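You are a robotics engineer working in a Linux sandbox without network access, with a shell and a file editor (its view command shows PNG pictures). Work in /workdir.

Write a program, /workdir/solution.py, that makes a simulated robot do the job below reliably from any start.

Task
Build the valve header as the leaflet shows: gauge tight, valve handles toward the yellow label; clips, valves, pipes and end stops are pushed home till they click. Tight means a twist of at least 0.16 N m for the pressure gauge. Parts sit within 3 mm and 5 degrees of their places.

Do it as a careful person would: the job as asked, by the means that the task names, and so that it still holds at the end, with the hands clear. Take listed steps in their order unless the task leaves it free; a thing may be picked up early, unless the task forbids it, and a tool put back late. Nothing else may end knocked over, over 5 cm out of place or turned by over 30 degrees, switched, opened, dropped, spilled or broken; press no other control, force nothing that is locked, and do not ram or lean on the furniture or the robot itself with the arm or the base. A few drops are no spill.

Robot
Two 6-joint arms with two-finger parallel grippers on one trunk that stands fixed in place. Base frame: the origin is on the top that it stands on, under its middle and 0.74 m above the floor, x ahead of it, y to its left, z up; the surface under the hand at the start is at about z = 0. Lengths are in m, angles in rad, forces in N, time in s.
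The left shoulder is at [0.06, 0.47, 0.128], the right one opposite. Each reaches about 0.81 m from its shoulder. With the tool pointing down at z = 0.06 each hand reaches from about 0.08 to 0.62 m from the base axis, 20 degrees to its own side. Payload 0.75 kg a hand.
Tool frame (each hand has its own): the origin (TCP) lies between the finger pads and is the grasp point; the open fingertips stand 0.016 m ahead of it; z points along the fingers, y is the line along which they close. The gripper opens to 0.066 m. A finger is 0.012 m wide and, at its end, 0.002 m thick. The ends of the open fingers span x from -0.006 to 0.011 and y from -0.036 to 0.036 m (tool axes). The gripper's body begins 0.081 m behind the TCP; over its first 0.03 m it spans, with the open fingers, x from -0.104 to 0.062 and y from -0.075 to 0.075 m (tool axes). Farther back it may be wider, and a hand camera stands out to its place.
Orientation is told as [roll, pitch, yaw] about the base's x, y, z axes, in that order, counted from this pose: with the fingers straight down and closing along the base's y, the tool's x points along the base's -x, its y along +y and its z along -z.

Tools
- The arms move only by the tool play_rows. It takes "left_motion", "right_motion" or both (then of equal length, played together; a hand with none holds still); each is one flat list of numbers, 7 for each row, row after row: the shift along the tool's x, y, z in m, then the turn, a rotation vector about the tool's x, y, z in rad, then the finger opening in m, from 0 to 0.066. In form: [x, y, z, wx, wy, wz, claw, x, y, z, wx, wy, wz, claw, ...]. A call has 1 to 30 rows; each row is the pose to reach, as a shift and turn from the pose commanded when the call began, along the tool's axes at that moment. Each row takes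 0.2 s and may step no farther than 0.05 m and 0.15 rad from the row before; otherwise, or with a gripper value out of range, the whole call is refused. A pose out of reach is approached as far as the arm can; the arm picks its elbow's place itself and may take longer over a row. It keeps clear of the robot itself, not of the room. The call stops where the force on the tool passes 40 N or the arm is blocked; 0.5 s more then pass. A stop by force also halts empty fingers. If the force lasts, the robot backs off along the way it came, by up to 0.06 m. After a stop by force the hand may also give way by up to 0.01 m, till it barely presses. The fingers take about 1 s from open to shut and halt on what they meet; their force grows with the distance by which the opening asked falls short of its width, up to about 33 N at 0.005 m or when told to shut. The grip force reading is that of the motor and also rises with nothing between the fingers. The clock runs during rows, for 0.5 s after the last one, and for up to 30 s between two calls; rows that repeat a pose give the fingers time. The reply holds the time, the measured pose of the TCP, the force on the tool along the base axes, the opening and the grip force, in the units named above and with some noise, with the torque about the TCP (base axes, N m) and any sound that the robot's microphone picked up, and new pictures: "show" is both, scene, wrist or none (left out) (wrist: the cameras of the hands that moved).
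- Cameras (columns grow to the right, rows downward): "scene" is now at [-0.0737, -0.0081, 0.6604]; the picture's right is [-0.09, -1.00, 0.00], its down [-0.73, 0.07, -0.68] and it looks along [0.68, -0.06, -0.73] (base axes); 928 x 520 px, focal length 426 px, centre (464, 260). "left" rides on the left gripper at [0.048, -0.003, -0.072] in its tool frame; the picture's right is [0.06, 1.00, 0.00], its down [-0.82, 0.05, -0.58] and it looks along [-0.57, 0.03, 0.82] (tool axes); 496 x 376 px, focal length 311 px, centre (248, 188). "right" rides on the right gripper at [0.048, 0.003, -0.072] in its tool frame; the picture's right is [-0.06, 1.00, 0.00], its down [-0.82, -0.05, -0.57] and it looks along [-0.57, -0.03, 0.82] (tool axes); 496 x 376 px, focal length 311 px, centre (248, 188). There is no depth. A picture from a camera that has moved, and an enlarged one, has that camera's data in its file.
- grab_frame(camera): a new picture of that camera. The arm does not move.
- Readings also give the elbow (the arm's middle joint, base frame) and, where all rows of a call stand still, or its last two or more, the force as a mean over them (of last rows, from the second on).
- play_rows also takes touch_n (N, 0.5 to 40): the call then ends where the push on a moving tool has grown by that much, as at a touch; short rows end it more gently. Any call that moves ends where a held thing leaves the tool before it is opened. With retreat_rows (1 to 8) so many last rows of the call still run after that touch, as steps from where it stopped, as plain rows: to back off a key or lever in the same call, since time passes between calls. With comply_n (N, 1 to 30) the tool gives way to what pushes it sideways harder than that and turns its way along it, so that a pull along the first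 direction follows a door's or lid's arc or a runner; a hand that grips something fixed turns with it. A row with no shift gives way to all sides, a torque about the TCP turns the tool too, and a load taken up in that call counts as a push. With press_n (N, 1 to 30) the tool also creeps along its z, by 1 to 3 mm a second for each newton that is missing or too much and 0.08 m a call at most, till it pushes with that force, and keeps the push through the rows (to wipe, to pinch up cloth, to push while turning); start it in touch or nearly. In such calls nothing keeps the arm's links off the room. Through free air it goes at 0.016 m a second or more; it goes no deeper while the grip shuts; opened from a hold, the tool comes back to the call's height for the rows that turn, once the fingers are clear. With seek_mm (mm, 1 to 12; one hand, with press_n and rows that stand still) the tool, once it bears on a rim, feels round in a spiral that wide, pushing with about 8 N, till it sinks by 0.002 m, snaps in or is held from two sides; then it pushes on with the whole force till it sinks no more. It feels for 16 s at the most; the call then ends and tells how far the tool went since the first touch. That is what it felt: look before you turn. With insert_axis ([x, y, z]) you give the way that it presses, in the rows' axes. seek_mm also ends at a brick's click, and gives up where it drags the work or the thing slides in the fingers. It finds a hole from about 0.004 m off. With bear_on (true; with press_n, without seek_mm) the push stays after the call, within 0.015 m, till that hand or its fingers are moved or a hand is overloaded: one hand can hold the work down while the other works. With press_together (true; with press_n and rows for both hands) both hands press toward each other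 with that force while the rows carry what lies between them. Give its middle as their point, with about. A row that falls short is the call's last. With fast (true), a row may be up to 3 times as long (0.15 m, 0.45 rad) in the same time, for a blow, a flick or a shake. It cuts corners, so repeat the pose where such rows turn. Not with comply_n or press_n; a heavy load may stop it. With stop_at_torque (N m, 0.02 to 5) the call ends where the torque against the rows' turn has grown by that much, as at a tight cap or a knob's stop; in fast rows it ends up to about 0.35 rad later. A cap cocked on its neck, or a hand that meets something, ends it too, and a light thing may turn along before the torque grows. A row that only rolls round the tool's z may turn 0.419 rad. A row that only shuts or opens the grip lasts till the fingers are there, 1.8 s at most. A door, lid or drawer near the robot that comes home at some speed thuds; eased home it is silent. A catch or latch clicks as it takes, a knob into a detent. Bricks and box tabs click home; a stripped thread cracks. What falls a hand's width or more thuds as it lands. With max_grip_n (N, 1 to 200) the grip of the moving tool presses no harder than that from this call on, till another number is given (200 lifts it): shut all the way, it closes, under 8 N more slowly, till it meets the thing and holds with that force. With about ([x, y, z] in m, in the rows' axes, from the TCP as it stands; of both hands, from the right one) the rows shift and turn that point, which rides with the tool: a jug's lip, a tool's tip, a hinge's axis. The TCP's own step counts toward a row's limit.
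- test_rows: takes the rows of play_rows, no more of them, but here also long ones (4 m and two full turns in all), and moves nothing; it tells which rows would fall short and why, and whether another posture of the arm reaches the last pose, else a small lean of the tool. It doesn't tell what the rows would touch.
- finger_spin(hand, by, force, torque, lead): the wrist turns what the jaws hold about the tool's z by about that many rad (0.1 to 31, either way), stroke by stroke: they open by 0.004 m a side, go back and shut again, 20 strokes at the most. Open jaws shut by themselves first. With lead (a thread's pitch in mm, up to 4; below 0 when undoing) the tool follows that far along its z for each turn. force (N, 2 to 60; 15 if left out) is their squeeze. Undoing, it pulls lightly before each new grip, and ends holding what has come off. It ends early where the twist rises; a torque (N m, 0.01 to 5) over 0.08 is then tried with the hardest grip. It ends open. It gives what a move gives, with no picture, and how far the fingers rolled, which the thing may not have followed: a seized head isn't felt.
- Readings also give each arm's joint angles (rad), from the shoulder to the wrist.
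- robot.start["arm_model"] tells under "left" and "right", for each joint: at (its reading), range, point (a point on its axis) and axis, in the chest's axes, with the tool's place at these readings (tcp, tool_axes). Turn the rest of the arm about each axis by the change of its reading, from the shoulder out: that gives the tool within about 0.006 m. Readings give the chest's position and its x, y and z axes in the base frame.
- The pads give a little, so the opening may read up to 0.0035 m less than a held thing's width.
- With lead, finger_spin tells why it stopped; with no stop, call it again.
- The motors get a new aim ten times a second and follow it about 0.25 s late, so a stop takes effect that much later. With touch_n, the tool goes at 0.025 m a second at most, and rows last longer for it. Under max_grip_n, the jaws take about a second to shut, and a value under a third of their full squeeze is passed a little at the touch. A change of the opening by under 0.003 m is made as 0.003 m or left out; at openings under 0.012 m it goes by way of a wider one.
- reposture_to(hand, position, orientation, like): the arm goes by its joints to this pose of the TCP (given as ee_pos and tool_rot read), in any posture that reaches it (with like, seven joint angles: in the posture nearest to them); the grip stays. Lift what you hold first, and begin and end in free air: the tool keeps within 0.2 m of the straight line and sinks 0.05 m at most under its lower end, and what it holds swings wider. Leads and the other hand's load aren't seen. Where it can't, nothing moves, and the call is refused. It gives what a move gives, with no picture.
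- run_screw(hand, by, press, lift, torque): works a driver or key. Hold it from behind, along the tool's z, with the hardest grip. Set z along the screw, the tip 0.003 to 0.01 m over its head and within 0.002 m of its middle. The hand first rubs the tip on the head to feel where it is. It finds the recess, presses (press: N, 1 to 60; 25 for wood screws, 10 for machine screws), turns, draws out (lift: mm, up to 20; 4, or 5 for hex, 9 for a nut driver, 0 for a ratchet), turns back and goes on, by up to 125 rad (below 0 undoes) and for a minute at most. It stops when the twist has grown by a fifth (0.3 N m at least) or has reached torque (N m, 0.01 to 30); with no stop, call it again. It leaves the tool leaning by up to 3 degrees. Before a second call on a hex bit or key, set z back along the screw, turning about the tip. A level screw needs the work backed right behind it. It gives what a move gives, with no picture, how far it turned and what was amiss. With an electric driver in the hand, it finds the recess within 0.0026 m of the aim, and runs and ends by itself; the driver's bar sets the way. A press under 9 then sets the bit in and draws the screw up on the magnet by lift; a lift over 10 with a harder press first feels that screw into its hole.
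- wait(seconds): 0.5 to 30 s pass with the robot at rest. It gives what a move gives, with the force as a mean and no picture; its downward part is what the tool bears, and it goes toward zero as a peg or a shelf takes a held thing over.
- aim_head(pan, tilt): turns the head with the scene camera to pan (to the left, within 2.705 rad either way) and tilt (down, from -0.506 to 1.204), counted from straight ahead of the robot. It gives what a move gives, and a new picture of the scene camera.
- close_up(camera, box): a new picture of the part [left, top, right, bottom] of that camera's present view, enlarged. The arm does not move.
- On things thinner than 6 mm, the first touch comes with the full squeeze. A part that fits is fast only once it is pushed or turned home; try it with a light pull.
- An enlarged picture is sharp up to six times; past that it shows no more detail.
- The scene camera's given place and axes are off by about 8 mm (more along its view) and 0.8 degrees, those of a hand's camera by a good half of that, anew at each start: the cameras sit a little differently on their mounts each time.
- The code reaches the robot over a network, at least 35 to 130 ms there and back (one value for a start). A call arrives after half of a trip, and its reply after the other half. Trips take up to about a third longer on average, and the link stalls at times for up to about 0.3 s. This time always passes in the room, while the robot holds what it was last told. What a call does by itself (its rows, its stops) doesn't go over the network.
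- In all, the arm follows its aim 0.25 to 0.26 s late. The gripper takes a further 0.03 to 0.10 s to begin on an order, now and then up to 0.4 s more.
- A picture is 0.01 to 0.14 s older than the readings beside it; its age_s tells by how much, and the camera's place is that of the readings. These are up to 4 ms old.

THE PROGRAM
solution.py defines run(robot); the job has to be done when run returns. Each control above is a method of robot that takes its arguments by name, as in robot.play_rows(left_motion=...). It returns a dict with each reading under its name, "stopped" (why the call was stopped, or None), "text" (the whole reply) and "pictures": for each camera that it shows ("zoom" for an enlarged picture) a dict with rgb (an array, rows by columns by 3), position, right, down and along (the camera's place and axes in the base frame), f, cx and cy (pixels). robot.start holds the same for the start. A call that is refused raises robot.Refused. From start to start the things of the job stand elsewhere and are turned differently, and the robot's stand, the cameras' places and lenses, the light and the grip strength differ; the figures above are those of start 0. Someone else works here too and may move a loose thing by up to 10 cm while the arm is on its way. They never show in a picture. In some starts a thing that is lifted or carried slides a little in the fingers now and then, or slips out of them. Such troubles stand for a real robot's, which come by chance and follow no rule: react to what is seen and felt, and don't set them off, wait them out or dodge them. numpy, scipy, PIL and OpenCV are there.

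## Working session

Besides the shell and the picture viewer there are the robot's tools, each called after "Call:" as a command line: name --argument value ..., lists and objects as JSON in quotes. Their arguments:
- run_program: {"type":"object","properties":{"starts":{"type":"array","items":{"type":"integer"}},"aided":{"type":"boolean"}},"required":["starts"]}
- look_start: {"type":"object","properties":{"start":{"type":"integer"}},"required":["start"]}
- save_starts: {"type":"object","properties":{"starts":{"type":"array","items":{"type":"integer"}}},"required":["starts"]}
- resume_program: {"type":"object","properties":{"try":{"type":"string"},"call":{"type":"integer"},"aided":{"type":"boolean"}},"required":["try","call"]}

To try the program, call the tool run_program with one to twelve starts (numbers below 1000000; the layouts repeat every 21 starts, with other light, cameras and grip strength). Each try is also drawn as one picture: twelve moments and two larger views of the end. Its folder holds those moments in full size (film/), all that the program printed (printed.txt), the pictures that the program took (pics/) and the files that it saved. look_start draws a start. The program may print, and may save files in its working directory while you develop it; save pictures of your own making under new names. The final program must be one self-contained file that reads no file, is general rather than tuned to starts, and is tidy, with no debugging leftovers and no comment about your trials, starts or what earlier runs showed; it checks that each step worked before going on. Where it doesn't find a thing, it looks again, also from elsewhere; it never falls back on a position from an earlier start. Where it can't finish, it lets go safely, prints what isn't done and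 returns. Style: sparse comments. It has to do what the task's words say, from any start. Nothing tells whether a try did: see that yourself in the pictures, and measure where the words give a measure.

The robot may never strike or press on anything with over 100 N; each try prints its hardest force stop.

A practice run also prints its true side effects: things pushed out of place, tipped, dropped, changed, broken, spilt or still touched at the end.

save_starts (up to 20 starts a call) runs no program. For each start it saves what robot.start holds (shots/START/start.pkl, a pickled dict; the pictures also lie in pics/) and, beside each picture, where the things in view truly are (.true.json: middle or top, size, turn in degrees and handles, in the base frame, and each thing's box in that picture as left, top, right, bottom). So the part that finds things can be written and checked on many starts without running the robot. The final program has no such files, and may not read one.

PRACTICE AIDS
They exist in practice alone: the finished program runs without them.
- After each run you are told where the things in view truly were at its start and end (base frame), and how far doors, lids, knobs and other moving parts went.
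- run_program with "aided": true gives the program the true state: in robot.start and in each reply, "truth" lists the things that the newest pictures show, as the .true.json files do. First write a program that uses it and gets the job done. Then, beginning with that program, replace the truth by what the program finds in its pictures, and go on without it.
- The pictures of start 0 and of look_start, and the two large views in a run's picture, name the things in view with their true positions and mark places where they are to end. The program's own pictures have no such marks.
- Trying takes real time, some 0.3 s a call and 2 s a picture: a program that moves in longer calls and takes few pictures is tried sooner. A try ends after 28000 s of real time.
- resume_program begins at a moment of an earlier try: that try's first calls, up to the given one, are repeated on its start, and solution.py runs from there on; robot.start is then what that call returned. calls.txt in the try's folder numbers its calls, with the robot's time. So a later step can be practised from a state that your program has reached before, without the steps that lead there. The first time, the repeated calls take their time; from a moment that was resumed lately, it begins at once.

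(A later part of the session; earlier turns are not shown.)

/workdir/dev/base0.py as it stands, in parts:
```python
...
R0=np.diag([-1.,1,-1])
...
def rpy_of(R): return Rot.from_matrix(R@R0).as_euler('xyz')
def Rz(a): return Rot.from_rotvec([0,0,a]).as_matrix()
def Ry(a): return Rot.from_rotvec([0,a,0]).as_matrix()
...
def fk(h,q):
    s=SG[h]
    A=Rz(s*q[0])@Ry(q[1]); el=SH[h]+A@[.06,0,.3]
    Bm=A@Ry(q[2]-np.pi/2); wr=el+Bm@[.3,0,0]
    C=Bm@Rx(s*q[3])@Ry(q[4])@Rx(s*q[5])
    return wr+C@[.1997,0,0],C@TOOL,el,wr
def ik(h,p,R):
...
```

```bash
cd /workdir; cat src/c_vision.py; cat dev/util.py; cat dev/base0.py; cat dev/mont.py
```

```text
# ---------------------------------------------------------------- pictures

def ramp(v, lo, hi):
    return np.clip((v - lo) / (hi - lo), 0, 1)


def stuff_maps(rgb):
    """How much each pixel looks like each material, from 0 to 1."""
    h, s, v = cv2.split(cv2.cvtColor(cv2.GaussianBlur(rgb, (0, 0), .8), cv2.COLOR_RGB2HSV))
    h = np.where(h > 300, h - 360, h)
    lit = ramp(v * s, .03, .09)
    return {
        RED: ramp(s, .45, .62) * ramp(h, 16, 9) * ramp(h, -40, -25) * lit,
        BLUE: ramp(s, .35, .52) * ramp(h, 195, 205) * ramp(h, 260, 245) * lit,
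        WHITE: ramp(s, .2, .1) * ramp(v, .45, .8),
        BRASS: ramp(s, .54, .7) * ramp(h, 27, 33) * ramp(h, 68, 58) * lit,
        COPPER: ramp(s, .54, .7) * ramp(h, 8, 14) * ramp(h, 33, 27) * lit,
        BLACK: ramp(v, .36, .2) * ramp(v * s, .16, .09),
        GREY: ramp(v, .62, .45) * ramp(v * s, .16, .09),
    }


def sample(image, uv):
    uv = uv.astype(np.float32)
    return cv2.remap(image, uv[..., 0], uv[..., 1], cv2.INTER_LINEAR, borderMode=cv2.BORDER_REPLICATE)


class View:
    """A picture with its camera; T is the camera's pose in the frame that is fitted in."""

    def __init__(self, picture, gain=1.):
        self.raw = picture['rgb']
        self.rgb = (self.raw * (gain / 255.)).astype(np.float32)
        self.f = picture['f']
        self.centre = np.array([picture['cx'], picture['cy']]) - .5
        self.size = np.array(self.rgb.shape[1::-1])
        self.told = pose(np.array(picture['position']) * 1e3, frame(picture['along'], picture['right']))
        self.T = self.told
        self.stuff = stuff_maps(self.rgb)
        self.smooth = cv2.GaussianBlur(np.sqrt(self.rgb + .02), (0, 0), .9)
        self.fields = {}

    @property
    def eye(self):
        return self.T[:3, 3]

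    def project(self, P):
        L = (P - self.eye) @ self.T[:3, :3]
        return self.centre + self.f * L[..., :2] / np.maximum(L[..., 2:], 1)

    def depth(self, P):
        return (P - self.eye) @ self.T[:3, 2]

    def rays(self, uv):
        d = (np.asarray(uv, float) - self.centre) / self.f
        return d @ self.T[:3, :2].T + self.T[:3, 2]

    def on_level(self, uv, z):
        d = self.rays(uv)
        return self.eye + d * (z - self.eye[2]) / d[..., 2:]

    def inside(self, uv, margin=3):
        return ((uv > margin) & (uv < self.size - 1 - margin)).all(-1)

    def field(self, stuff, blur):
        """Slope of a material's map, or doubled edge direction, about 1 on a clean edge."""
        if (stuff, blur) not in self.fields:
            if stuff is None:
                if blur == 0:
                    gx, gy = (cv2.Sobel(self.smooth, -1, a, 1 - a, scale=1 / 8) for a in (1, 0))
                    xx, yy, xy = ((a * b).sum(-1) for a, b in ((gx, gx), (gy, gy), (gx, gy)))
                    out = np.dstack([xx - yy, 2 * xy]) / (xx + yy + 4e-4)[..., None]
                else:
                    out = cv2.GaussianBlur(self.field(None, 0), (0, 0), blur) * (.5 + blur / 2)
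            else:
                m = cv2.GaussianBlur(self.stuff[stuff], (0, 0), blur)
                out = np.dstack([cv2.Sobel(m, -1, a, 1 - a, scale=(blur + .3) * 2.5 / 8) for a in (1, 0)])
            self.fields[stuff, blur] = out
        return self.fields[stuff, blur]


class Edges:
    """The visible edge points of a shape in a view, with the material on either side."""

    def __init__(self, view, shape, others=None, most=500):
        self.view = view
        k, u, d = shape.outline(view.eye)
        P = shape.points(k, u)
        keep = np.flatnonzero(view.inside(view.project(P)) & (view.depth(P) > 15))
        keep = keep[shape.cast(view.eye, P[keep], .08)[1] > 1 - .4 / view.depth(P[keep])]
        if len(keep) > 1.5 * most:
            keep = keep[np.linspace(0, len(keep) - 1, int(1.5 * most)).astype(int)]
        k, u, d, P = k[keep], u[keep], d[keep], P[keep]
        uv, z = view.project(P), view.depth(P)
        t = view.project(P + .1 * np.einsum('nij,nj->ni', shape.R[k], d)) - uv
        n = unit(np.c_[-t[:, 1], t[:, 0]])
        good = np.linalg.norm(t, axis=1) * z / view.f > .02
        whole = shape + others
        sides = []
        for s in (-1, 1):
            first, far = whole.cast(view.eye, view.eye + view.rays(uv + 2 * s * n) * z[:, None])
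            sides.append(np.where(np.isfinite(far), whole.stuff[first], -1))
            good &= ~((first >= len(shape.kind)) & (far < 1 - 6 / z))
        self.k, self.u, self.P, self.uv, self.z, self.n = (a[good] for a in (k, u, P, uv, z, n))
        self.behind, self.ahead = sides[0][good], sides[1][good]
        self.border = self.behind != self.ahead
        self.count = len(self.P)

    def slope(self, about):
        """Pixel shift of each point for a shift and a turn of the shape about a point."""
        R = self.view.T[:3, :3]
        xy = (self.uv - self.view.centre) / self.view.f
        J = (R.T[None, :2] - xy[..., None] * R[:, 2]) * (self.view.f / self.z)[:, None, None]
        return np.concatenate([J, np.cross((self.P - about)[:, None], J)], -1)

    def support(self, uv, blur, pick=slice(None)):
        """How well the picture shows these edges at the places uv (points by tries by 2)."""
        n, behind, ahead = self.n[pick], self.behind[pick], self.ahead[pick]
        n = n.astype(np.float32)[:, None]
        e = sample(self.view.field(None, blur), uv)
        plain = e[..., 0] * (n[..., 0] ** 2 - n[..., 1] ** 2) + e[..., 1] * 2 * n[..., 0] * n[..., 1]
        out = .4 * np.clip(plain, -.3, 1)
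        signed, count = np.zeros_like(out), np.zeros((len(out), 1), np.float32)
        for stuff in self.view.stuff:
            sign = (ahead == stuff).astype(np.float32) - (behind == stuff)
            i = np.flatnonzero(sign)
            if len(i):
                g = sample(self.view.field(stuff, blur), uv[i])
                signed[i] += sign[i, None] * (g[..., 0] * n[i, :, 0] + g[..., 1] * n[i, :, 1])
                count[i] += 1
        return out + .6 * np.clip(signed / np.sqrt(np.maximum(count, 1)), -.5, 1)

    def measure(self, reach):
        """Offset along the normal to the likeliest edge near each point, and its weight."""
        steps = np.arange(-np.ceil(reach) - 1, np.ceil(reach) + 1.1, .5)
        uv = self.uv[:, None] + steps[:, None] * self.n[:, None]
        colour = sample(self.view.smooth, uv)
        g = np.linalg.norm(colour[:, 2:] - colour[:, :-2], axis=-1)
        fit = np.maximum(self.support(uv[:, 2:-2], 1.5), 0)
        mid = g[:, 1:-1]
        merit = fit * mid / (mid + .02) * ((mid >= g[:, 2:]) & (mid >= g[:, :-2]))
        i = (merit * np.exp(-(steps[2:-2] / reach) ** 2)).argmax(1)
        j = np.arange(self.count)
        a, b, c = g[j, i], g[j, i + 1], g[j, i + 2]
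        return steps[i + 2] + .25 * np.clip((c - a) / (2 * b - a - c + 1e-9), -1, 1), merit[j, i]


def leeway(shift, spin, axes=np.eye(3)):
    """Six columns that span the likely shifts (mm) and turns (degrees) along the given axes."""
    S = np.zeros((6, 6))
    S[:3, :3] = axes[:3, :3] * shift
    S[3:, 3:] = axes[:3, :3] * spin * DEG
    return S


class Fit:
    """Pose of a shape from its edges in one or more views, starting from a guess T and a leeway."""

    def __init__(self, views, shape, T, S, others=None, about=(0, 0, 0), search=True, tries=500):
        self.views, self.shape, self.others, self.S = views, shape, others, S
        self.start, self.about = T, apply(T, about)
        self.x = np.zeros(6)
        self.score, self.count, self.matched, self.cov = 0., 0, 0., S @ S.T
        if search:
            self.search(tries)
        self.refine((5, 3, 2, 1.5) if search else (7, 4, 2.5, 1.5))

    @property
    def T(self):
        m = self.S @ self.x
        return shifted(turn(m[3:], self.about), m[:3]) @ self.start

    def edges(self, most=500):
        shape = self.shape.at(self.T)
        found = [Edges(v, shape, self.others, most) for v in self.views]
        pivot = self.about + (self.S @ self.x)[:3]
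        return [(e, e.slope(pivot) @ self.S) for e in found if e.count]

    def search(self, tries):
        swarm, shrink = None, 1.
        for blur in (12, 6, 6, 3, 3, 1.5):
            seen = self.edges(130)
            if not seen:
                return
            J = np.concatenate([j for _, j in seen])
            size = np.sqrt((J ** 2).sum(1).mean(0)) + 1e-6
            if swarm is None:
                if blur > 3 and size.max() < 1.2 * blur:
                    continue
                swarm = RNG.normal(size=(3 * tries, 6))
            else:
                jitter = RNG.normal(size=(tries, 6)) * np.minimum(.7 * blur / size, shrink)
                jitter[:len(swarm)] = 0
                swarm = np.resize(swarm, (tries, 6)) + jitter
            shrink *= .7
            score = 0
            for e, j in seen:
                uv = e.uv[:, None] + (j @ (swarm - self.x).T).transpose(0, 2, 1)
                score = score + e.support(uv, blur).sum(0)
            score = score / len(J) - .004 * (swarm ** 2).sum(1)
            swarm = swarm[np.argsort(-score)[:tries // 12]]
            self.x = swarm[0].copy()

    def refine(self, reaches):
        for reach in reaches:
            seen = self.edges()
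            if not seen:
                self.score, self.count, self.matched = 0., 0, 0.
                return
            J = np.concatenate([np.einsum('ni,nij->nj', e.n, j) for e, j in seen])
            off, merit = (np.concatenate(a) for a in zip(*(e.measure(reach) for e, _ in seen)))
            step = np.zeros(6)
            for _ in range(5):
                miss = off - J @ step
                w = merit / (1 + (miss / (reach / 2.5)) ** 2) ** 2 * min(1, 150 / len(J))
                H = J.T @ (w[:, None] * J) + np.eye(6)
                step = np.linalg.solve(H, J.T @ (w * off) - self.x)
            self.x = self.x + step
        hit = merit * np.exp(-(miss / 1.5) ** 2)
        border = np.concatenate([e.border for e, _ in seen])
        self.count = int(border.sum())
        self.score = float(hit.sum() / (self.count + .4 * (len(J) - self.count) + 10))
        self.matched = float(((hit > .12) & border).sum() / (self.count + 5))
        self.cov = self.S @ np.linalg.inv(H) @ self.S.T
import sys,glob,json,pickle,time
sys.path.insert(0,'/workdir/dev')
for f in sorted(glob.glob('/workdir/src/*.py')): exec(compile(open(f).read(),f,'exec'))
from mont import mont
np.set_printoptions(precision=2,suppress=True,linewidth=170)
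def loadpic(f):
    d=json.load(open(f[:-4]+'.json')); d['rgb']=cv2.imread(f)[...,::-1].copy(); return d
def draw(view,items,others=None,k=1,gamma=1):
    im=cv2.resize(np.ascontiguousarray((255*(view.raw[...,::-1]/255.)**gamma).astype(np.uint8)),None,fx=k,fy=k,interpolation=cv2.INTER_CUBIC)
    for i,sh in enumerate(items):
        e=Edges(view,sh,others,2000)
        for u,b in zip(e.uv,e.border): cv2.circle(im,tuple(((u+.5)*k*8-4).astype(int)),7,[(0,255,0),(255,0,255),(255,255,0)][i%3] if b else (0,160,255),-1,cv2.LINE_AA,3)
    return im
import numpy as np, cv2, pickle
from scipy.spatial.transform import Rotation as Rot
R0=np.diag([-1.,1,-1])
def rot_of(rpy): return Rot.from_euler('xyz',rpy).as_matrix()@R0
def rpy_of(R): return Rot.from_matrix(R@R0).as_euler('xyz')
def Rz(a): return Rot.from_rotvec([0,0,a]).as_matrix()
def Ry(a): return Rot.from_rotvec([0,a,0]).as_matrix()
def Rx(a): return Rot.from_rotvec([a,0,0]).as_matrix()
class B:
    def __init__(s,robot):
        s.r=robot; s.last=robot.start; s.claw={'left':.066,'right':.066}
    def pose(s,h): return np.array(s.last[h+'_ee_pos']),rot_of(s.last[h+'_tool_rot'])
    def go(s,h,p,R=None,claw=None,step=.04,**kw):
        p0,Ra=s.pose(h)
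        if R is None: R=Ra
        if claw is not None: s.claw[h]=claw
        d=Ra.T@(np.array(p)-p0); w=Rot.from_matrix(Ra.T@R).as_rotvec()
        n=int(max(1,np.ceil(np.linalg.norm(d)/step),np.ceil(np.linalg.norm(w)/.14)))
        rows=[]
        for i in range(1,n+1): rows+=list(d*i/n)+list(w*i/n)+[s.claw[h]]
        s.last=s.r.play_rows(**{h+'_motion':[float(x) for x in rows]},**kw)
        return s.last
SH={'left':np.array([.06,.47,.128]),'right':np.array([.06,-.47,.128])}
SG={'left':-1.,'right':1.}
LO=np.array([-3.054,-1.815,.035,-3.054,-1.832,-3.054]); HI=np.array([3.054,1.221,3.106,3.054,2.199,3.054])
TOOL=np.array([[0,0,1.],[0,1,0],[-1,0,0]])
def fk(h,q):
    s=SG[h]
    A=Rz(s*q[0])@Ry(q[1]); el=SH[h]+A@[.06,0,.3]
    Bm=A@Ry(q[2]-np.pi/2); wr=el+Bm@[.3,0,0]
    C=Bm@Rx(s*q[3])@Ry(q[4])@Rx(s*q[5])
    return wr+C@[.1997,0,0],C@TOOL,el,wr
def ik(h,p,R):
    s=SG[h]; C=R@TOOL.T; w=np.array(p)-C[:,0]*.1997-SH[h]
    a=np.arctan2(w[1],w[0]); r=np.hypot(w[0],w[1]); d=np.hypot(r,w[2]); L=np.hypot(.06,.3)
    c=(L*L+d*d-.09)/(2*L*d)
    if abs(c)>1: return []
    up=np.arctan2(w[2],r)+np.arccos(c); q1=np.pi/2-up-np.arctan2(.06,.3)
    fe=np.arctan2(w[2]-L*np.sin(up),r-L*np.cos(up)); q2=np.pi/2-q1-fe
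    M=(Rz(a)@Ry(-fe)).T@C
    out=[]
    for sg in (1,-1):
        q4=sg*np.arccos(np.clip(M[0,0],-1,1)); q3=np.arctan2(sg*M[1,0],-sg*M[2,0]); q5=np.arctan2(sg*M[0,1],sg*M[0,2])
        out.append(np.array([s*a,q1,q2,s*q3,q4,s*q5]))
    return out
def margin(q): return min((q-LO).min(),(HI-q).min())
def joints(rd,h): return np.delete(np.array(rd[h+'_joint angles']),2)
import sys, cv2, numpy as np
def mont(files,out,cols,scale=1.0,crop=None,labels=None):
    ims=[]
    for i,f in enumerate(files):
        im=cv2.imread(f) if isinstance(f,str) else f.copy()
        if crop: im=im[crop[1]:crop[3],crop[0]:crop[2]]
        im=cv2.resize(im,None,fx=scale,fy=scale,interpolation=cv2.INTER_AREA if scale<1 else cv2.INTER_CUBIC)
        t=labels[i] if labels else (f[-22:] if isinstance(f,str) else str(i))
        cv2.putText(im,t,(3,14),0,0.45,(0,0,0),3); cv2.putText(im,t,(3,14),0,0.45,(0,255,255),1)
        ims.append(im)
    h=max(i.shape[0] for i in ims); w=max(i.shape[1] for i in ims)
    rows=(len(ims)+cols-1)//cols
    M=np.zeros((rows*h,cols*w,3),np.uint8)
    for k,im in enumerate(ims):
        M[k//cols*h:k//cols*h+im.shape[0],k%cols*w:k%cols*w+im.shape[1]]=im
    cv2.imwrite(out,M)
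if __name__=='__main__':
    mont(sys.argv[4:],sys.argv[1],int(sys.argv[2]),float(sys.argv[3]))
```

```bash
cd /workdir; cat dev/geo3.py; echo ------; cat dev/geo5.py; echo -----; cat dev/geo2.py; echo ----; cat dev/geo4.py; cat solution.py; ls shots/0 shots/0/pics; cat shots/0/pics/*scene*.true.json | head -60
```

```text
exec(open("/workdir/dev/geo2.py").read().rsplit("\nif __"+"name__",1)[0])
G.update(pt=16,sy=125,sb=12,sx=22.5,sw=12,ci=13.4,co=19.8,rw=1.7,rt=51,ct=56,lx0=31,lx1=51,ly=65,sp=31,sr=7.8,tr=7,fc=1.5,ty=85,sh=33,c1=2,c2=1,cz=2)
def mount(g):
    s=[box(55,170,(0,g['pt']),WHITE),box((g['lx0'],g['lx1']),g['ly'],(g['pt']-1,g['pt']+.1),BRASS)]
    for y in (-g['sy'],g['sy']):
        b=g['pt']+g['sb']; w=g['sw']
        s.append(box(g['sx'],(y-w,y+w),(g['pt'],b),BLACK))
        for a in (-1,1):
            s.append(box((a*g['ci'],a*g['co']),(y-w,y+w),(b,g['ct']-g['cz']),BLACK))
            s.append(box((a*(g['ci']+g['c1']),a*(g['co']-g['c2'])),(y-w,y+w),(g['ct']-3,g['ct']),BLACK))
            for c in (-1,1): s.append(box((a*g['co'],a*g['sx']),(y+c*w,y+c*(w-g['rw'])),(b,g['rt']),BLACK))
    return Shape(s)
def header(g):
    b=g['bar']; c=g['fc']
    s=[box(b,g['f0'],b,BRASS),rod(g['ir'],-168,-g['f1'],BRASS,axis=Y)]
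    for a in (-1,1): s+=[box(16,(a*g['f0'],a*(150-c)),16-c,BRASS),box(16-c,(a*g['f0'],a*(150-c)),16,BRASS),box(16-c,(a*145,a*150),16-c,BRASS)]
    for y in (g['sp'],g['sp']-g['sd'],g['sp']-2*g['sd']):
        s+=[rod(g['cr'],b,b+g['ch'],BRASS,y*Y),rod(g['sr'],b+g['ch'],g['sh']-1,COPPER,y*Y),rod(g['sr']-1,31,g['sh'],COPPER,y*Y)]
    s+=[rod(g['tr'],b,b+g['th'],BRASS,g['ty']*Y)]
    return Shape(s)
def both(g): return mount(g)+board+header(g).at(pose([150,0,16]))
if __name__=='__main__':
    gs=[[SV,M,None,leeway(2,.3)]]+[grp(hv(n),both(G),M,[0,y,30]) for n,y in ((29,125),(36,125),(142,-125),(31,125) )[:3]]+[grp(hv(n),both(G),M,[150,y,26]) for n,y in ((22,100),(121,-130),(128,-100))]
    bundle(both,G,['pt','sy','sb','sx','sw','ci','co','rw','rt','ct','c1','c2','cz','lx0','lx1','ly','bar','fc','f0','ir','sp','sd','sr','cr','ch','tr','th','ty','sh'],gs,(5,4,3,3,2,2,2,1.5,1.5))
    print(gap(M,gs[0][1]))
    ims=[draw(g[0][0],[both(G).at(g[1])],gamma=.7) for g in gs[1:]]
    mont(ims,'/workdir/view/a.png',3,1.3)
    for v in SV: v.T=M@inv(gs[0][1])@v.T
    def T3(c,yaw,tilt,mid,roll=0): 
        R=rot(Z*yaw*DEG)@rot(X*tilt*DEG)@rot(Z*roll*DEG); return pose(np.array(c)-R@mid,R)
    ims=[]
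    def multi(v,sh,Ts,about):
        f=max((Fit([v],sh,T,leeway(6,5),about=about) for T in Ts for _ in range(2)),key=lambda f:f.score); print('  ',round(f.score,2),f.T[:3,2],f.T[:3,0],apply(f.T,about)); return [[v],f.T,None,leeway(2,2)]
    for mk,keys,L in ((valve,['vl','vu','vb','vr2','h0','h1','hw','hz0','hz1','st','bore'],[(100,[293,-190,12],173),(107,[293,-190,12],173),(135,[605,-235,26],164)]),):
        gs=[]
        for n,c,yaw in L:
            Ts=[pose(np.array(c)-31*a,frame(a,heading(yaw*DEG)-.35*Z)) for a in (heading((yaw+90)*DEG),heading((yaw-90)*DEG))]
            gs.append(multi(hv(n),mk(G,BLUE if n<130 else RED),Ts,[0,0,31]))
        bundle(mk,G,keys,gs[:2]); ims+=[draw(g[0][0],[mk(G).at(g[1])]) for g in gs]
    gs=[multi(hv(8),gauge(G),[pose([600,360,14])],[0,0,35])]; bundle(gauge,G,['nr','nh','kr','gy0'],gs); ims+=[draw(g[0][0],[gauge(G).at(g[1])]) for g in gs]
    gs=[multi(hv(121),clip(G),[pose([558,-192,14],rot(Z*-17*DEG))],[0,0,10]),[SV[:3],pose([611,258,14],rot(Z*71*DEG)),None,leeway(1,1)]]; bundle(clip,G,['kz','kl','kw','ko','kW'],gs); ims+=[draw(g[0][0],[clip(G).at(g[1])]) for g in gs[:1]]
    gs=[multi(hv(114),stop(G),[pose([478,-335,0])],[0,0,10])]; bundle(stop,G,['er','e1','e2','e3','e4','e5'],gs); ims+=[draw(g[0][0],[stop(G).at(g[1])]) for g in gs]
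    mont(ims,'/workdir/view/b.png',3,1.3)
------
exec(open("/workdir/dev/geo2.py").read().rsplit("\nif __"+"name__",1)[0])
def strut(a,b,inward,w,t,stuff):
    a,b=np.array(a,float),np.array(b,float); R=frame(b-a,inward)
    return BOX,R,(a+b)/2+R[:,0]*w/2+R[:,1]*t/2,np.abs([w/2,t/2,norm(b-a)/2]),stuff
def fing(g,w=66):
    s=[]
    for a in (-1,1):
        y=w/2
        s.append(box((g['xa'],g['xb']),(a*y,a*(y+g['tt'])),(4,g['tz']),BLACK))
        s.append(strut([g['xa'],a*y,g['tz']],[g['xc'],a*y,-50],X,7,-a*2,BLACK))
        s.append(strut([g['xb'],a*(y+g['tt']),g['tz']],[g['xd'],a*(y+g['yd']),-40],-X,7,-a*2,BLACK))
        s.append(box(5,(a*(y+.3),a*(y+5)),(-30,3),BLACK))
        s.append(box(11,(a*(y+.3),a*(y+9)),(-50,-20),BLACK))
    return Shape(s)
LENS={h:pose([48,s*3,-72],frame([-.5749,-s*.0343,.8175],[-s*.0598,.9982,0])) for h,s in (('left',-1),('right',1))}
G.update(xa=-4,xb=6,tt=2,tz=16,xc=-24,xd=22,yd=17)
gs=[]
for s in range(40):
    d=pickle.load(open(f'/workdir/shots/{s}/start.pkl','rb'))
    for h in LENS:
        v=View(d['pictures'][h]); v.T=LENS[h]
        f=Fit([v],fing(G),np.eye(4),leeway(2.5,.3),tries=200)
        gs.append([[v],f.T,None,leeway(1,.1)])
for it in range(3):
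    bundle(fing,G,['xa','xb','tt','tz','xc','xd','yd'],gs,(5,3,2))
    m=np.array([g[1][:3,3] for g in gs]); print(np.median(m[::2],0),np.median(m[1::2],0),m.std(0))
mont([draw(g[0][0],[fing(G).at(g[1])],gamma=.5) for g in gs[4:8]],'/workdir/view/a.png',4,1)
-----
exec(open("/workdir/dev/geo.py").read().rsplit("\nif __"+"name__",1)[0])
def bundle(make,g,keys,groups,reaches=(8,5,3,2,2,1.5),prior=.5):
    """groups: [views,T,others,S]"""
    g0=dict(g)
    for reach in reaches:
        rows=[];offs=[];ms=[];n=len(keys)+6*len(groups)
        sh=make(g); pert=[make({**g,k:g[k]+.05}) for k in keys]
        for gi,(views,T,oth,S) in enumerate(groups):
            for v in views:
                e=Edges(v,sh.at(T),oth,1500)
                if not e.count: continue
                J=np.zeros((e.count,n)); J[:,len(keys)+6*gi:len(keys)+6*gi+6]=np.einsum('ni,nij->nj',e.n,e.slope(T[:3,3])@S)
                for i,p in enumerate(pert):
                    J[:,i]=((v.project(apply(T,p.points(e.k,e.u)))-e.uv)*e.n).sum(1)/.05
                o,m=e.measure(reach); rows.append(J);offs.append(o);ms.append(m)
        J,o,m=map(np.concatenate,(rows,offs,ms)); st=np.zeros(n)
        for _ in range(6):
            r=o-J@st; w=m/(1+(r/(reach/2))**2)**2
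            H=J.T@(w[:,None]*J)+np.eye(n)*prior; st=np.linalg.solve(H,J.T@(w*o))
        for i,k in enumerate(keys): g[k]+=st[i]
        for gi,gr in enumerate(groups):
            x=gr[3]@st[len(keys)+6*gi:len(keys)+6*gi+6]; gr[1]=nudged(gr[1],x[:3],x[3:])
    sd=np.sqrt(np.diag(np.linalg.inv(H)))
    print(' '.join(f'{k}={g[k]:.2f}({s:.2f})' for k,s in zip(keys,sd)),'rms',np.sqrt((w*r*r).sum()/w.sum()).round(2))
def valve(g,c=BLUE):
    s=[rod(12,.7,g['vl'],c),rod(11.3,0,1,c),rod(g['vb'],g['vl'],62-g['vu'],BRASS),rod(g['vr2'],62-g['vu'],61.3,c),rod(g['vr2']-.7,61,62,c),
       rod(g['st'],10,g['h0']+1,BRASS,(g['hz0']+g['hz1'])/2*Z,X),box((g['h0'],g['h1']),g['hw'],(g['hz0'],g['hz1']),c),ring(g['bore'],0,c),ring(g['bore'],62,c)]
    return Shape(s)
def gauge(g):
    return Shape([rod(g['nr'],0,g['nh'],BRASS),rod(g['kr'],g['nh'],21,BRASS),rod(25,g['gy0']+2,g['gy1'],BLACK,g['gz']*Z,X),rod(23,g['gy0'],g['gy1'],BLACK,g['gz']*Z,X)])
def clip(g):
    return Shape([box(g['kx'],g['kW'],(g['kz'],g['kt']),GREY)]+[box((a*g['kl'],a*g['ko']),g['kw'],(0,g['kz']),GREY) for a in (-1,1)])
def stop(g,c=RED):
    return Shape([rod(g['er'],0.5,g['e1'],c),rod(g['er'],g['e1'],g['e2'],PLAIN),rod(g['er'],g['e2'],g['e3'],c),rod(12,g['e3'],g['e4'],c),rod(g['e5'],g['e4'],22,c)])
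G.update(sy=125,sw=12,sx=22,sp=31,ly=65,lx0=31,lx1=52,co=19,ko=23,kt=19,gz=45,er=12,e1=3,e2=7,e3=15,e4=20,e5=10)
SV=[View(loadpic(f)) for f in sorted(glob.glob('/workdir/runs/004_start0/pics/01[3-8]_zoom.png'))]
M=pose([425,50,14]); H=pose([575,50,30])
def hv(n,run='008'): return View(loadpic(f'/workdir/runs/{run}_start0/pics/{n:03d}_zoom.png'))
f=Fit(SV,mount(G)+board,M,leeway(8,.8))
for v in SV: v.T=M@inv(f.T)@v.told
def grp(v,sh,T,about=(0,0,0)):
    f=max((Fit([v],sh,T,leeway(6,3),about=about) for _ in range(4)),key=lambda f:f.score)
    print('  fit',round(f.score,2),apply(f.T,about)-apply(T,about),gap(T,f.T)[1]/DEG); return [[v],f.T,None,leeway(2,1)]
if __name__=='__main__':
    gs=[[SV,M,None,leeway(2,.3)]]+[grp(hv(n),mount(G),M,[0,y,30]) for n,y in ((29,125),(36,125),(142,-125))]
    bundle(lambda g:mount(g),G,['pt','sy','sb','sx','sw','ci','co','rw','rt','lx0','lx1','ly'],gs)
    ims=[draw(g[0][0],[mount(G).at(g[1])]) for g in gs[1:]]
    for v in SV: v.T=M@inv(gs[0][1])@v.T
    gs=[[SV,H,None,leeway(2,.3)]]+[grp(hv(n),header(G),H,[0,y,10]) for n,y in ((22,100),(121,-130),(128,-100))]
    bundle(header,G,['bar','fl','f0','ir','sp','sd','sr','cr','ch','tr','th'],gs); print(gs[0][1][:3,3])
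    ims+=[draw(g[0][0],[header(G).at(g[1])]) for g in gs[1:]]
    mont(ims,'/workdir/view/a.png',3,1.3)
----
exec(open("/workdir/dev/geo3.py").read().rsplit("\nif __"+"name__",1)[0])
G.update(pt=16,sy=125.3,sb=12,sx=22.6,sw=12.3,ci=13.5,co=19.9,rw=1.7,rt=50.5,ct=55,c1=2,c2=.5,cz=2,sp=32,ty=86.5,sr=7.9,cr=10.5,ch=2.3,th=11,bar=13,fc=1.2,ir=11)
f=Fit(SV,mount(G)+board,M,leeway(2,.3),search=False)
for v in SV: v.T=M@inv(f.T)@v.T
gs=[[SV,H,None,leeway([1,1,.01],.1)]]+[grp(hv(n),header(G),H,[0,y,10]) for n,y in ((22,100),(121,-130),(128,-100))]
bundle(header,G,['bar','fc','f0','ir','sp','sd','sr','cr','ch','tr','th','ty','sh'],gs,(3,3,2,2,2,1.5,1.5)); print(gs[0][1][:3,3])
ims=[draw(SV[0],[header(G).at(gs[0][1])],k=2)[440:816,760:1752],draw(SV[1],[header(G).at(gs[0][1])],k=2)[440:816,500:1492]]
ims2=[draw(g[0][0],[header(G).at(g[1])],k=2,gamma=1.3) for g in gs[1::2]]
cv2.imwrite('/workdir/view/a.png',np.vstack([np.hstack(ims),np.hstack(ims2)[250:]]))
# finger tips in start pictures
out=[]
for h in ('left','right'):
    acc=[]
    for s in range(40):
        d=pickle.load(open(f'/workdir/shots/{s}/start.pkl','rb')); acc.append(d['pictures'][h]['rgb'].astype(np.float32))
        if s<2:
            R=Rotation.from_euler('xyz',d[h+'_tool_rot']).as_matrix()@np.diag([-1.,1,-1]); T=inv(pose(np.array(d[h+'_ee_pos'])*1e3,R))@View(d['pictures'][h]).told; print(h,T[:3].ravel().round(4).tolist())
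import numpy as np, cv2, pickle
from scipy.spatial.transform import Rotation as Rot
R0=np.diag([-1.,1,-1])
def rot_of(rpy): return Rot.from_euler('xyz',rpy).as_matrix()@R0
def rpy_of(R): return Rot.from_matrix(R@R0).as_euler('xyz')
def Rz(a): return Rot.from_rotvec([0,0,a]).as_matrix()
def Ry(a): return Rot.from_rotvec([0,a,0]).as_matrix()
def Rx(a): return Rot.from_rotvec([a,0,0]).as_matrix()
class B:
    def __init__(s,robot):
        s.r=robot; s.last=robot.start; s.claw={'left':.066,'right':.066}
    def pose(s,h): return np.array(s.last[h+'_ee_pos']),rot_of(s.last[h+'_tool_rot'])
    def go(s,h,p,R=None,claw=None,step=.04,**kw):
        p0,Ra=s.pose(h)
        if R is None: R=Ra
        if claw is not None: s.claw[h]=claw
        d=Ra.T@(np.array(p)-p0); w=Rot.from_matrix(Ra.T@R).as_rotvec()
        n=int(max(1,np.ceil(np.linalg.norm(d)/step),np.ceil(np.linalg.norm(w)/.14)))
        rows=[]
        for i in range(1,n+1): rows+=list(d*i/n)+list(w*i/n)+[s.claw[h]]
        s.last=s.r.play_rows(**{h+'_motion':[float(x) for x in rows]},**kw)
        return s.last
SH={'left':np.array([.06,.47,.128]),'right':np.array([.06,-.47,.128])}
SG={'left':-1.,'right':1.}
LO=np.array([-3.054,-1.815,.035,-3.054,-1.832,-3.054]); HI=np.array([3.054,1.221,3.106,3.054,2.199,3.054])
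TOOL=np.array([[0,0,1.],[0,1,0],[-1,0,0]])
def fk(h,q):
    s=SG[h]
    A=Rz(s*q[0])@Ry(q[1]); el=SH[h]+A@[.06,0,.3]
    Bm=A@Ry(q[2]-np.pi/2); wr=el+Bm@[.3,0,0]
    C=Bm@Rx(s*q[3])@Ry(q[4])@Rx(s*q[5])
    return wr+C@[.1997,0,0],C@TOOL,el,wr
def ik(h,p,R):
    s=SG[h]; C=R@TOOL.T; w=np.array(p)-C[:,0]*.1997-SH[h]
    a=np.arctan2(w[1],w[0]); r=np.hypot(w[0],w[1]); d=np.hypot(r,w[2]); L=np.hypot(.06,.3)
    c=(L*L+d*d-.09)/(2*L*d)
    if abs(c)>1: return []
    up=np.arctan2(w[2],r)+np.arccos(c); q1=np.pi/2-up-np.arctan2(.06,.3)
    fe=np.arctan2(w[2]-L*np.sin(up),r-L*np.cos(up)); q2=np.pi/2-q1-fe
    M=(Rz(a)@Ry(-fe)).T@C
    out=[]
    for sg in (1,-1):
        q4=sg*np.arccos(np.clip(M[0,0],-1,1)); q3=np.arctan2(sg*M[1,0],-sg*M[2,0]); q5=np.arctan2(sg*M[0,1],sg*M[0,2])
        out.append(np.array([s*a,q1,q2,s*q3,q4,s*q5]))
    return out
def margin(q): return min((q-LO).min(),(HI-q).min())
def joints(rd,h): return np.delete(np.array(rd[h+'_joint angles']),2)
def proj(pic,P):
    d=np.array(P)-pic['position']; z=d@pic['along']
    return np.array([pic['cx']+pic['f']*(d@pic['right'])/z,pic['cy']+pic['f']*(d@pic['down'])/z])
def run(robot):
    b=B(robot); log=[]
    b.go('right',[.35,-.55,.27],R0)
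    pic=robot.aim_head(pan=0.2,tilt=.75)['pictures']['scene']
    P=np.array([.42,.12,.2]); v=P+[0,.07,0]-pic['position']; v/=np.linalg.norm(v)
    z=np.array([0,-1.,0]); z-=v*(v@z); z/=np.linalg.norm(z)
    b.go('left',[.4,.15,.22],Rz(-1.4)@Ry(-.7)@R0)
    for x,claw in ((-v,.066),(np.cross(-v,z),.066),(np.cross(-v,z),.02),(-v,.02)):
        R=np.c_[x,np.cross(z,x),z]
        if R[2,0]>0 and abs(x@v)<.5: R=R@Rz(np.pi)
        print([q.round(2) for q in ik('left',P,R)])
        b.go('left',P,R,claw=claw); b.last=robot.wait(seconds=2)
        p,R=b.pose('left'); u,w=proj(pic,p-R[:,2]*.1)
        r=robot.close_up(camera='scene',box=[int(u-145),int(w-82),int(u+145),int(w+82)])
        log.append((r['pictures']['zoom'],p,R,b.last['left_width'],robot.grab_frame(camera='left')['pictures']['left']))
    pickle.dump(log,open('grip.pkl','wb'))
    b.go('left',[.35,.3,.27],Rz(-1)@R0)
shots/0:
pics
start.pkl

shots/0/pics:
000_left.json
000_left.png
000_left.true.json
000_right.json
000_right.png
000_right.true.json
000_scene.json
000_scene.png
000_scene.true.json
{"time_s": 0.0, "things": [{"name": "brass header", "centre": [0.575, 0.041, 0.039], "size": [0.318, 0.032, 0.049], "yaw": 90.0, "tilt": 0, "foot_top_z": [0.014, 0.063], "box": [336, 226, 492, 257]}, {"name": "saddle clip", "centre": [0.558, -0.192, 0.024], "size": [0.02, 0.046, 0.019], "yaw": -107.0, "tilt": 0, "foot_top_z": [0.014, 0.033], "box": [521, 233, 533, 254]}, {"name": "saddle clip", "centre": [0.611, 0.258, 0.024], "size": [0.02, 0.046, 0.019], "yaw": -19.0, "tilt": 0, "foot_top_z": [0.014, 0.033], "box": [315, 233, 326, 246]}, {"name": "pressure gauge", "centre": [0.6, 0.36, 0.049], "size": [0.05, 0.023, 0.07], "yaw": 90.0, "tilt": 0, "foot_top_z": [0.014, 0.084], "box": [246, 221, 271, 252]}, {"name": "red push-fit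 valve", "centre": [0.599, -0.235, 0.024], "size": [0.024, 0.038, 0.062], "yaw": 164.0, "tilt": 90, "foot_top_z": [0.007, 0.04], "box": [529, 219, 542, 236]}, {"name": "white push-fit valve", "centre": [0.632, -0.054, 0.024], "size": [0.024, 0.038, 0.062], "yaw": 69.0, "tilt": 90, "foot_top_z": [0.007, 0.04], "box": [449, 217, 467, 231]}, {"name": "blue push-fit valve", "centre": [0.293, -0.196, 0.01], "size": [0.024, 0.038, 0.062], "yaw": 173.0, "tilt": 90, "foot_top_z": [-0.007, 0.026], "box": [537, 346, 576, 370]}, {"name": "red pipe length", "centre": [0.52, 0.285, 0.057], "size": [0.016, 0.016, 0.085], "yaw": 90.0, "tilt": 0, "foot_top_z": [0.014, 0.099], "box": [276, 241, 296, 272]}, {"name": "white pipe length", "centre": [0.445, 0.285, 0.057], "size": [0.016, 0.016, 0.085], "yaw": 90.0, "tilt": 0, "foot_top_z": [0.014, 0.099], "box": [267, 271, 288, 302]}, {"name": "blue pipe length", "centre": [0.37, 0.285, 0.057], "size": [0.016, 0.016, 0.085], "yaw": 90.0, "tilt": 0, "foot_top_z": [0.014, 0.099], "box": [256, 306, 280, 337]}, {"name": "red end stop", "centre": [0.478, -0.335, 0.011], "size": [0.024, 0.024, 0.022], "yaw": 102.0, "tilt": 0, "foot_top_z": [0.0, 0.022], "box": [596, 264, 611, 279]}, {"name": "white end stop", "centre": [0.522, 0.369, 0.025], "size": [0.024, 0.024, 0.022], "yaw": 15.0, "tilt": 0, "foot_top_z": [0.014, 0.036], "box": [241, 265, 257, 281]}, {"name": "blue end stop", "centre": [0.482, -0.27, 0.025], "size": [0.024, 0.024, 0.022], "yaw": -21.0, "tilt": 0, "foot_top_z": [0.014, 0.036], "box": [566, 260, 580, 275]}, {"name": "leaflet", "centre": [0.168, -0.022, 0.133], "size": [0.42, 0.193, 0.265], "yaw": 92.0, "tilt": 0, "foot_top_z": [0.0, 0.265], "box": [238, 370, 675, 520]}, {"name": "header mount", "centre": [0.425, 0.05, 0.042], "size":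 [0.34, 0.11, 0.056], "yaw": 90.0, "tilt": 0, "foot_top_z": [0.014, 0.07], "box": [313, 271, 507, 335]}, {"name": "valve header board", "centre": [0.485, 0.05, 0.016], "size": [0.7, 0.33, 0.032], "yaw": 90.0, "tilt": 0, "foot_top_z": [0.0, 0.032], "box": [201, 219, 612, 372]}]}
```

View /workdir/start0/pics/000_scene.png

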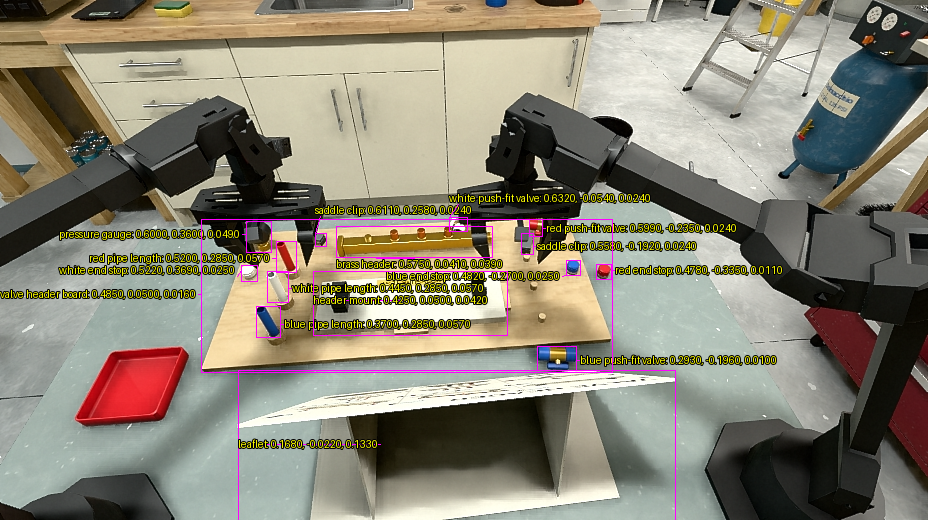

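```bash
cd /workdir; ls view; ls runs/005_start0/pics | head -50; ls runs/007_start0/pics | wc -l; ls runs/006_start0 runs/006_start1 runs/006_start1/pics; cat dev/geo.py | head -40
```

```text
a.png
b.png
000_left.json
000_left.png
000_right.json
000_right.png
000_scene.json
000_scene.png
004_left.json
004_left.png
004_scene.json
004_scene.png
006_zoom.json
006_zoom.png
007_zoom.json
007_zoom.png
008_zoom.json
008_zoom.png
009_zoom.json
009_zoom.png
010_zoom.json
010_zoom.png
48
runs/006_start1:
calls.txt
film
film.png
pics
printed.txt
solution.py

runs/006_start1/pics:
000_left.json
000_left.png
000_right.json
000_right.png
000_scene.json
000_scene.png
003_left.json
003_left.png
005_zoom.json
005_zoom.png
exec(open('/workdir/dev/util.py').read())
G=dict(pt=16,sy=120,sb=12,sx=23,sw=10,ci=13.5,co=19.5,ct=56,rw=2,rt=50,lx0=34,lx1=50,ly=56,
 bar=13,fl=16,f0=140,f1=150,ir=10.5,sp=27.5,sd=55,sr=7.5,cr=10,ch=3,tr=6.5,th=12,
 vl=19,vu=17,vb=11.3,vr2=12,h0=19,h1=25.5,hw=4.5,hz0=14,hz1=48,st=4,bore=8,
 nr=9,nh=14,kr=5,gy0=-11,gy1=10,
 kz=12,kl=20.3,kw=9.5,kx=23,kW=10)
def mount(g):
    s=[box(55,170,(0,g['pt']),WHITE),box((g['lx0'],g['lx1']),g['ly'],(g['pt']-1,g['pt']+.1),BRASS)]
    for y in (-g['sy'],g['sy']):
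        b=g['pt']+g['sb']; w=g['sw']
        s.append(box(g['sx'],(y-w,y+w),(g['pt'],b),BLACK))
        for a in (-1,1):
            s.append(box((a*g['ci'],a*g['co']),(y-w,y+w),(b,g['ct']-2),BLACK))
            s.append(box((a*(g['ci']+2),a*(g['co']-1)),(y-w,y+w),(g['ct']-3,g['ct']),BLACK))
            for c in (-1,1): s.append(box((a*g['co'],a*g['sx']),(y+c*w,y+c*(w-g['rw'])),(b,g['rt']),BLACK))
    return Shape(s)
def header(g):
    b=g['bar']
    s=[box(b,g['f0'],b,BRASS),box(g['fl'],(g['f0'],g['f1']),g['fl'],BRASS),box(g['fl'],(-g['f0'],-g['f1']),g['fl'],BRASS),rod(g['ir'],-168,-g['f1'],BRASS,axis=Y)]
    for y in (g['sp'],g['sp']-g['sd'],g['sp']-2*g['sd']):
        s+=[rod(g['cr'],b,b+g['ch'],BRASS,y*Y),rod(g['sr'],b+g['ch'],32,COPPER,y*Y),rod(g['sr']-1,31,33,COPPER,y*Y)]
    s+=[rod(g['tr'],b,b+g['th'],BRASS,(g['sp']+g['sd'])*Y)]
    return Shape(s)
board=Shape([box((-105,225),350,(-14,0),WOOD)])
if __name__=='__main__':
    fs=sorted(glob.glob('/workdir/runs/004_start0/pics/01[3-8]_zoom.png'))
    vs=[View(loadpic(f)) for f in fs]
    M=pose([425,50,14])
    t=time.time()
    f=Fit(vs,mount(G)+board,M,leeway(8,.8),about=[0,0,0]); print(f.score,f.matched,gap(M,f.T),time.time()-t)
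    C=M@inv(f.T)
    for v in vs: v.T=C@v.told
    print(vs[0].T-vs[0].told)
    H=pose([575,50,30])
    mont([draw(v,[(mount(G)+board).at(M),header(G).at(H)]) for v in (vs[0],vs[1],vs[3],vs[5])],'/workdir/view/a.png',2)ls: cannot access 'runs/006_start0': No such file or directory
```

```bash
cd /workdir; python3 dev/mont.py view/a.png 2 1.6 runs/006_start1/pics/005_zoom.png runs/006_start2/pics/005_zoom.png; python3 dev/mont.py view/b.png 3 0.7 runs/004_start0/pics/01[3-8]_zoom.png
```

```text
(no output)
```

View /workdir/view/a.png

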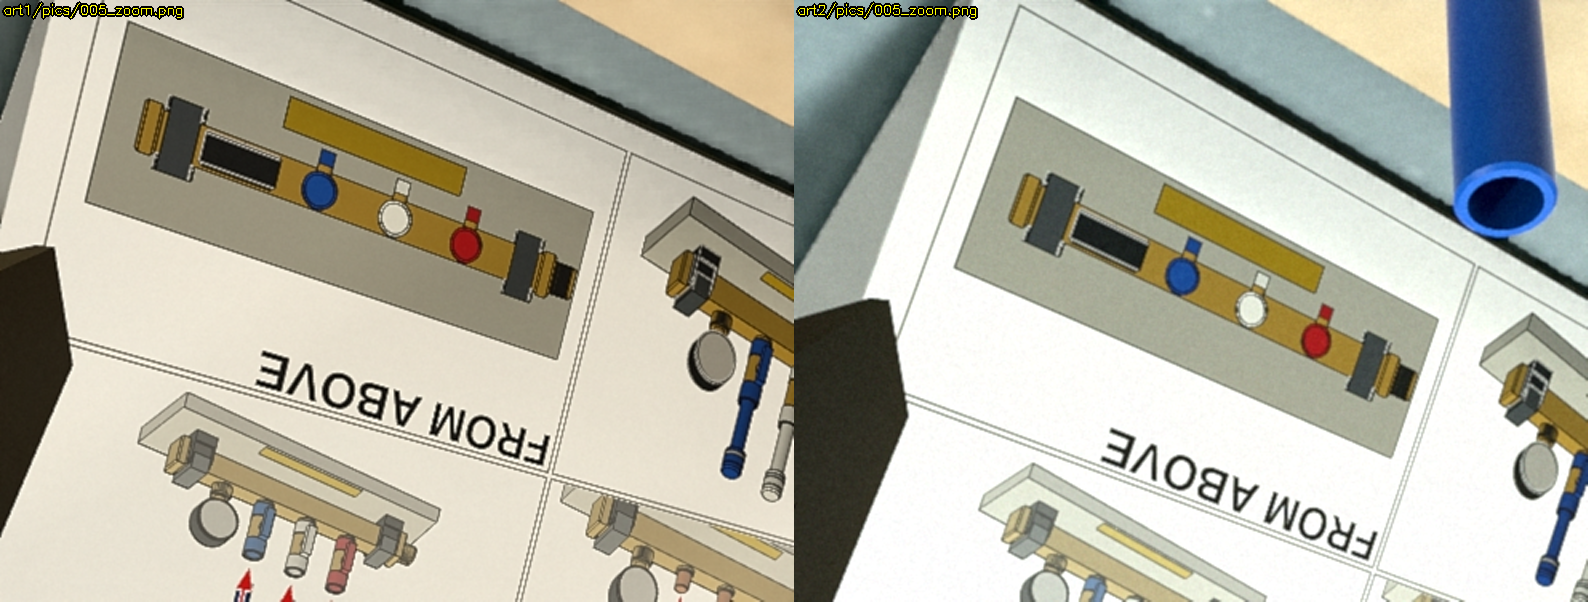

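View /workdir/view/b.png

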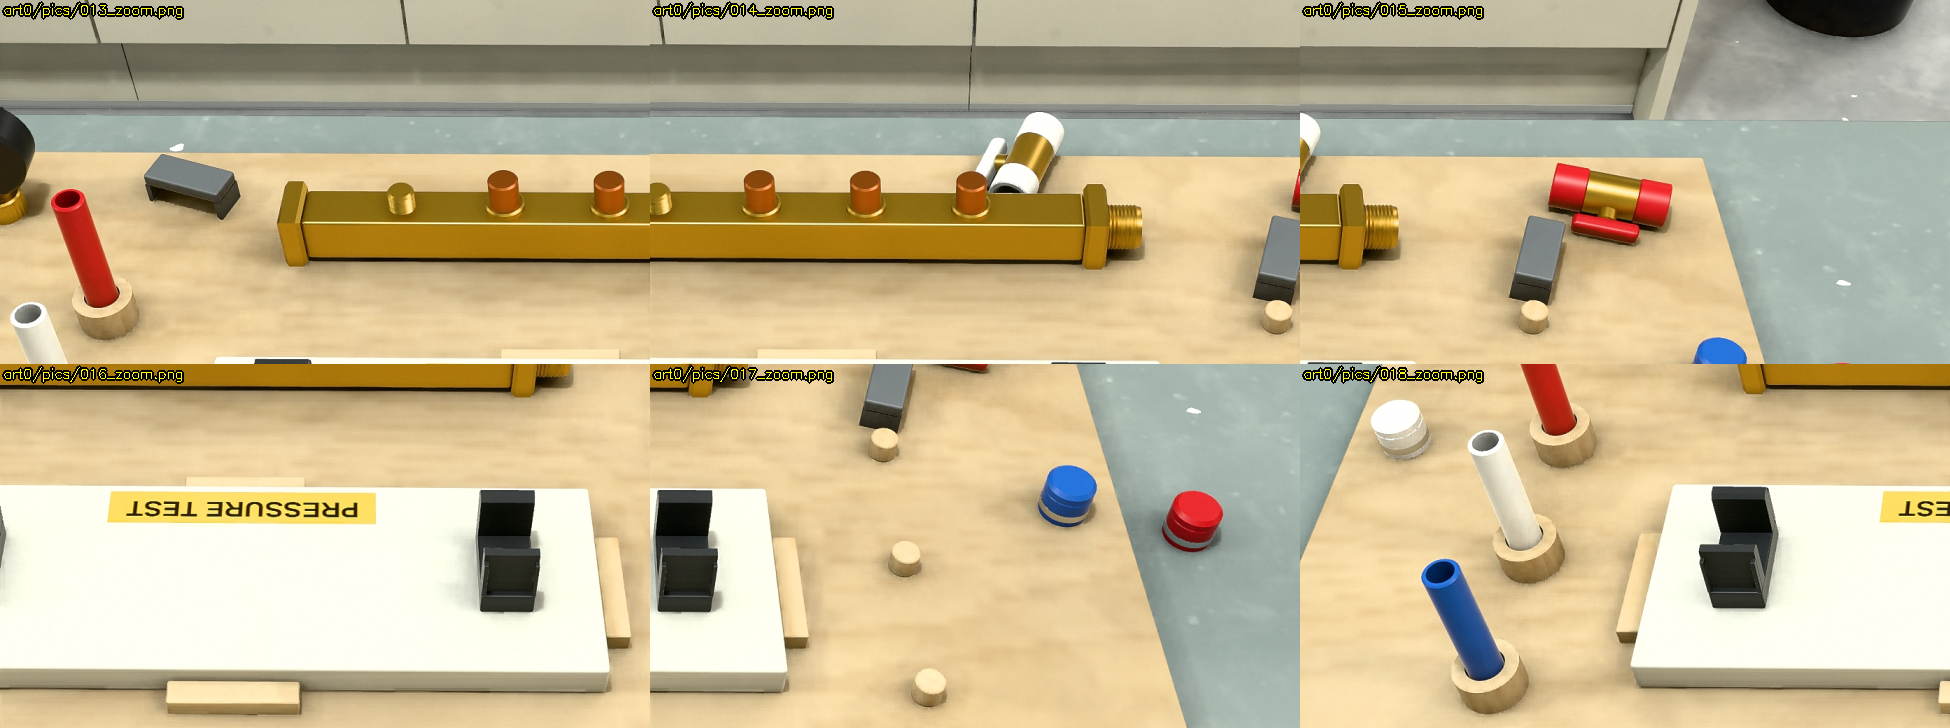

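```bash
cd /workdir; cp dev/base0.py solution.py; cat >> solution.py <<'EOF'
def run(robot):
    h='right'; log=[]
    p=np.array([.425,-.03,.14]); R=Rz(.6)@Ry(-.6)@R0
    robot.reposture_to(hand='left',position=[.35,.5,.27],orientation=[0,0,0])
    q0=[q for q in ik(h,p,R) if q[4]>0][0]
    r=robot.reposture_to(hand=h,position=list(p),orientation=list(rpy_of(R)))
    print(r['text']); print(q0, r.keys())
    cur=[p,R]
    def goq(qs,**kw):
        rows=[]
        for q in qs:
            p1,R1=fk(h,q)[:2]
            rows+=list(cur[1].T@(p1-cur[0]))+list(Rot.from_matrix(cur[1].T@R1).as_rotvec())+[.066]
        r=robot.play_rows(right_motion=[float(x) for x in rows],**kw); cur[:]=p1,R1
        log.append((q.copy(),{k:v for k,v in r.items() if k!='pictures'}))
        return r
    for a in list(np.arange(0,.06,.003))+list(np.arange(.06,-.04,-.003))+list(np.arange(-.04,0.001,.004)):
        r=goq([q0+a*np.array([1,-1,1,1,1,1])])
    print(r['text'])
    for i in range(8):
        r=robot.wait(seconds=2); log.append((log[-1][0],{k:v for k,v in r.items() if k!='pictures'}))
    rng=np.random.default_rng(0)
    for i in range(24):
        s=rng.choice([-1,1],6)
        goq([q0+s*.03,q0+s*.03,q0+s*.015,q0])
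    for i in range(12):
        s=rng.choice([-1,1],6)
        goq([q0+s*.03,q0+s*.03]+[q0+s*a for a in (-.025,-.025,.018,.018,-.012,-.012,.008,.008,-.004,-.004,0)])
    pickle.dump((q0,log),open('log.pkl','wb'))
    print(robot.test_rows(right_motion=[0,0,0,0,0,0,.066])['text'])
EOF
```

```text
(no output)
```

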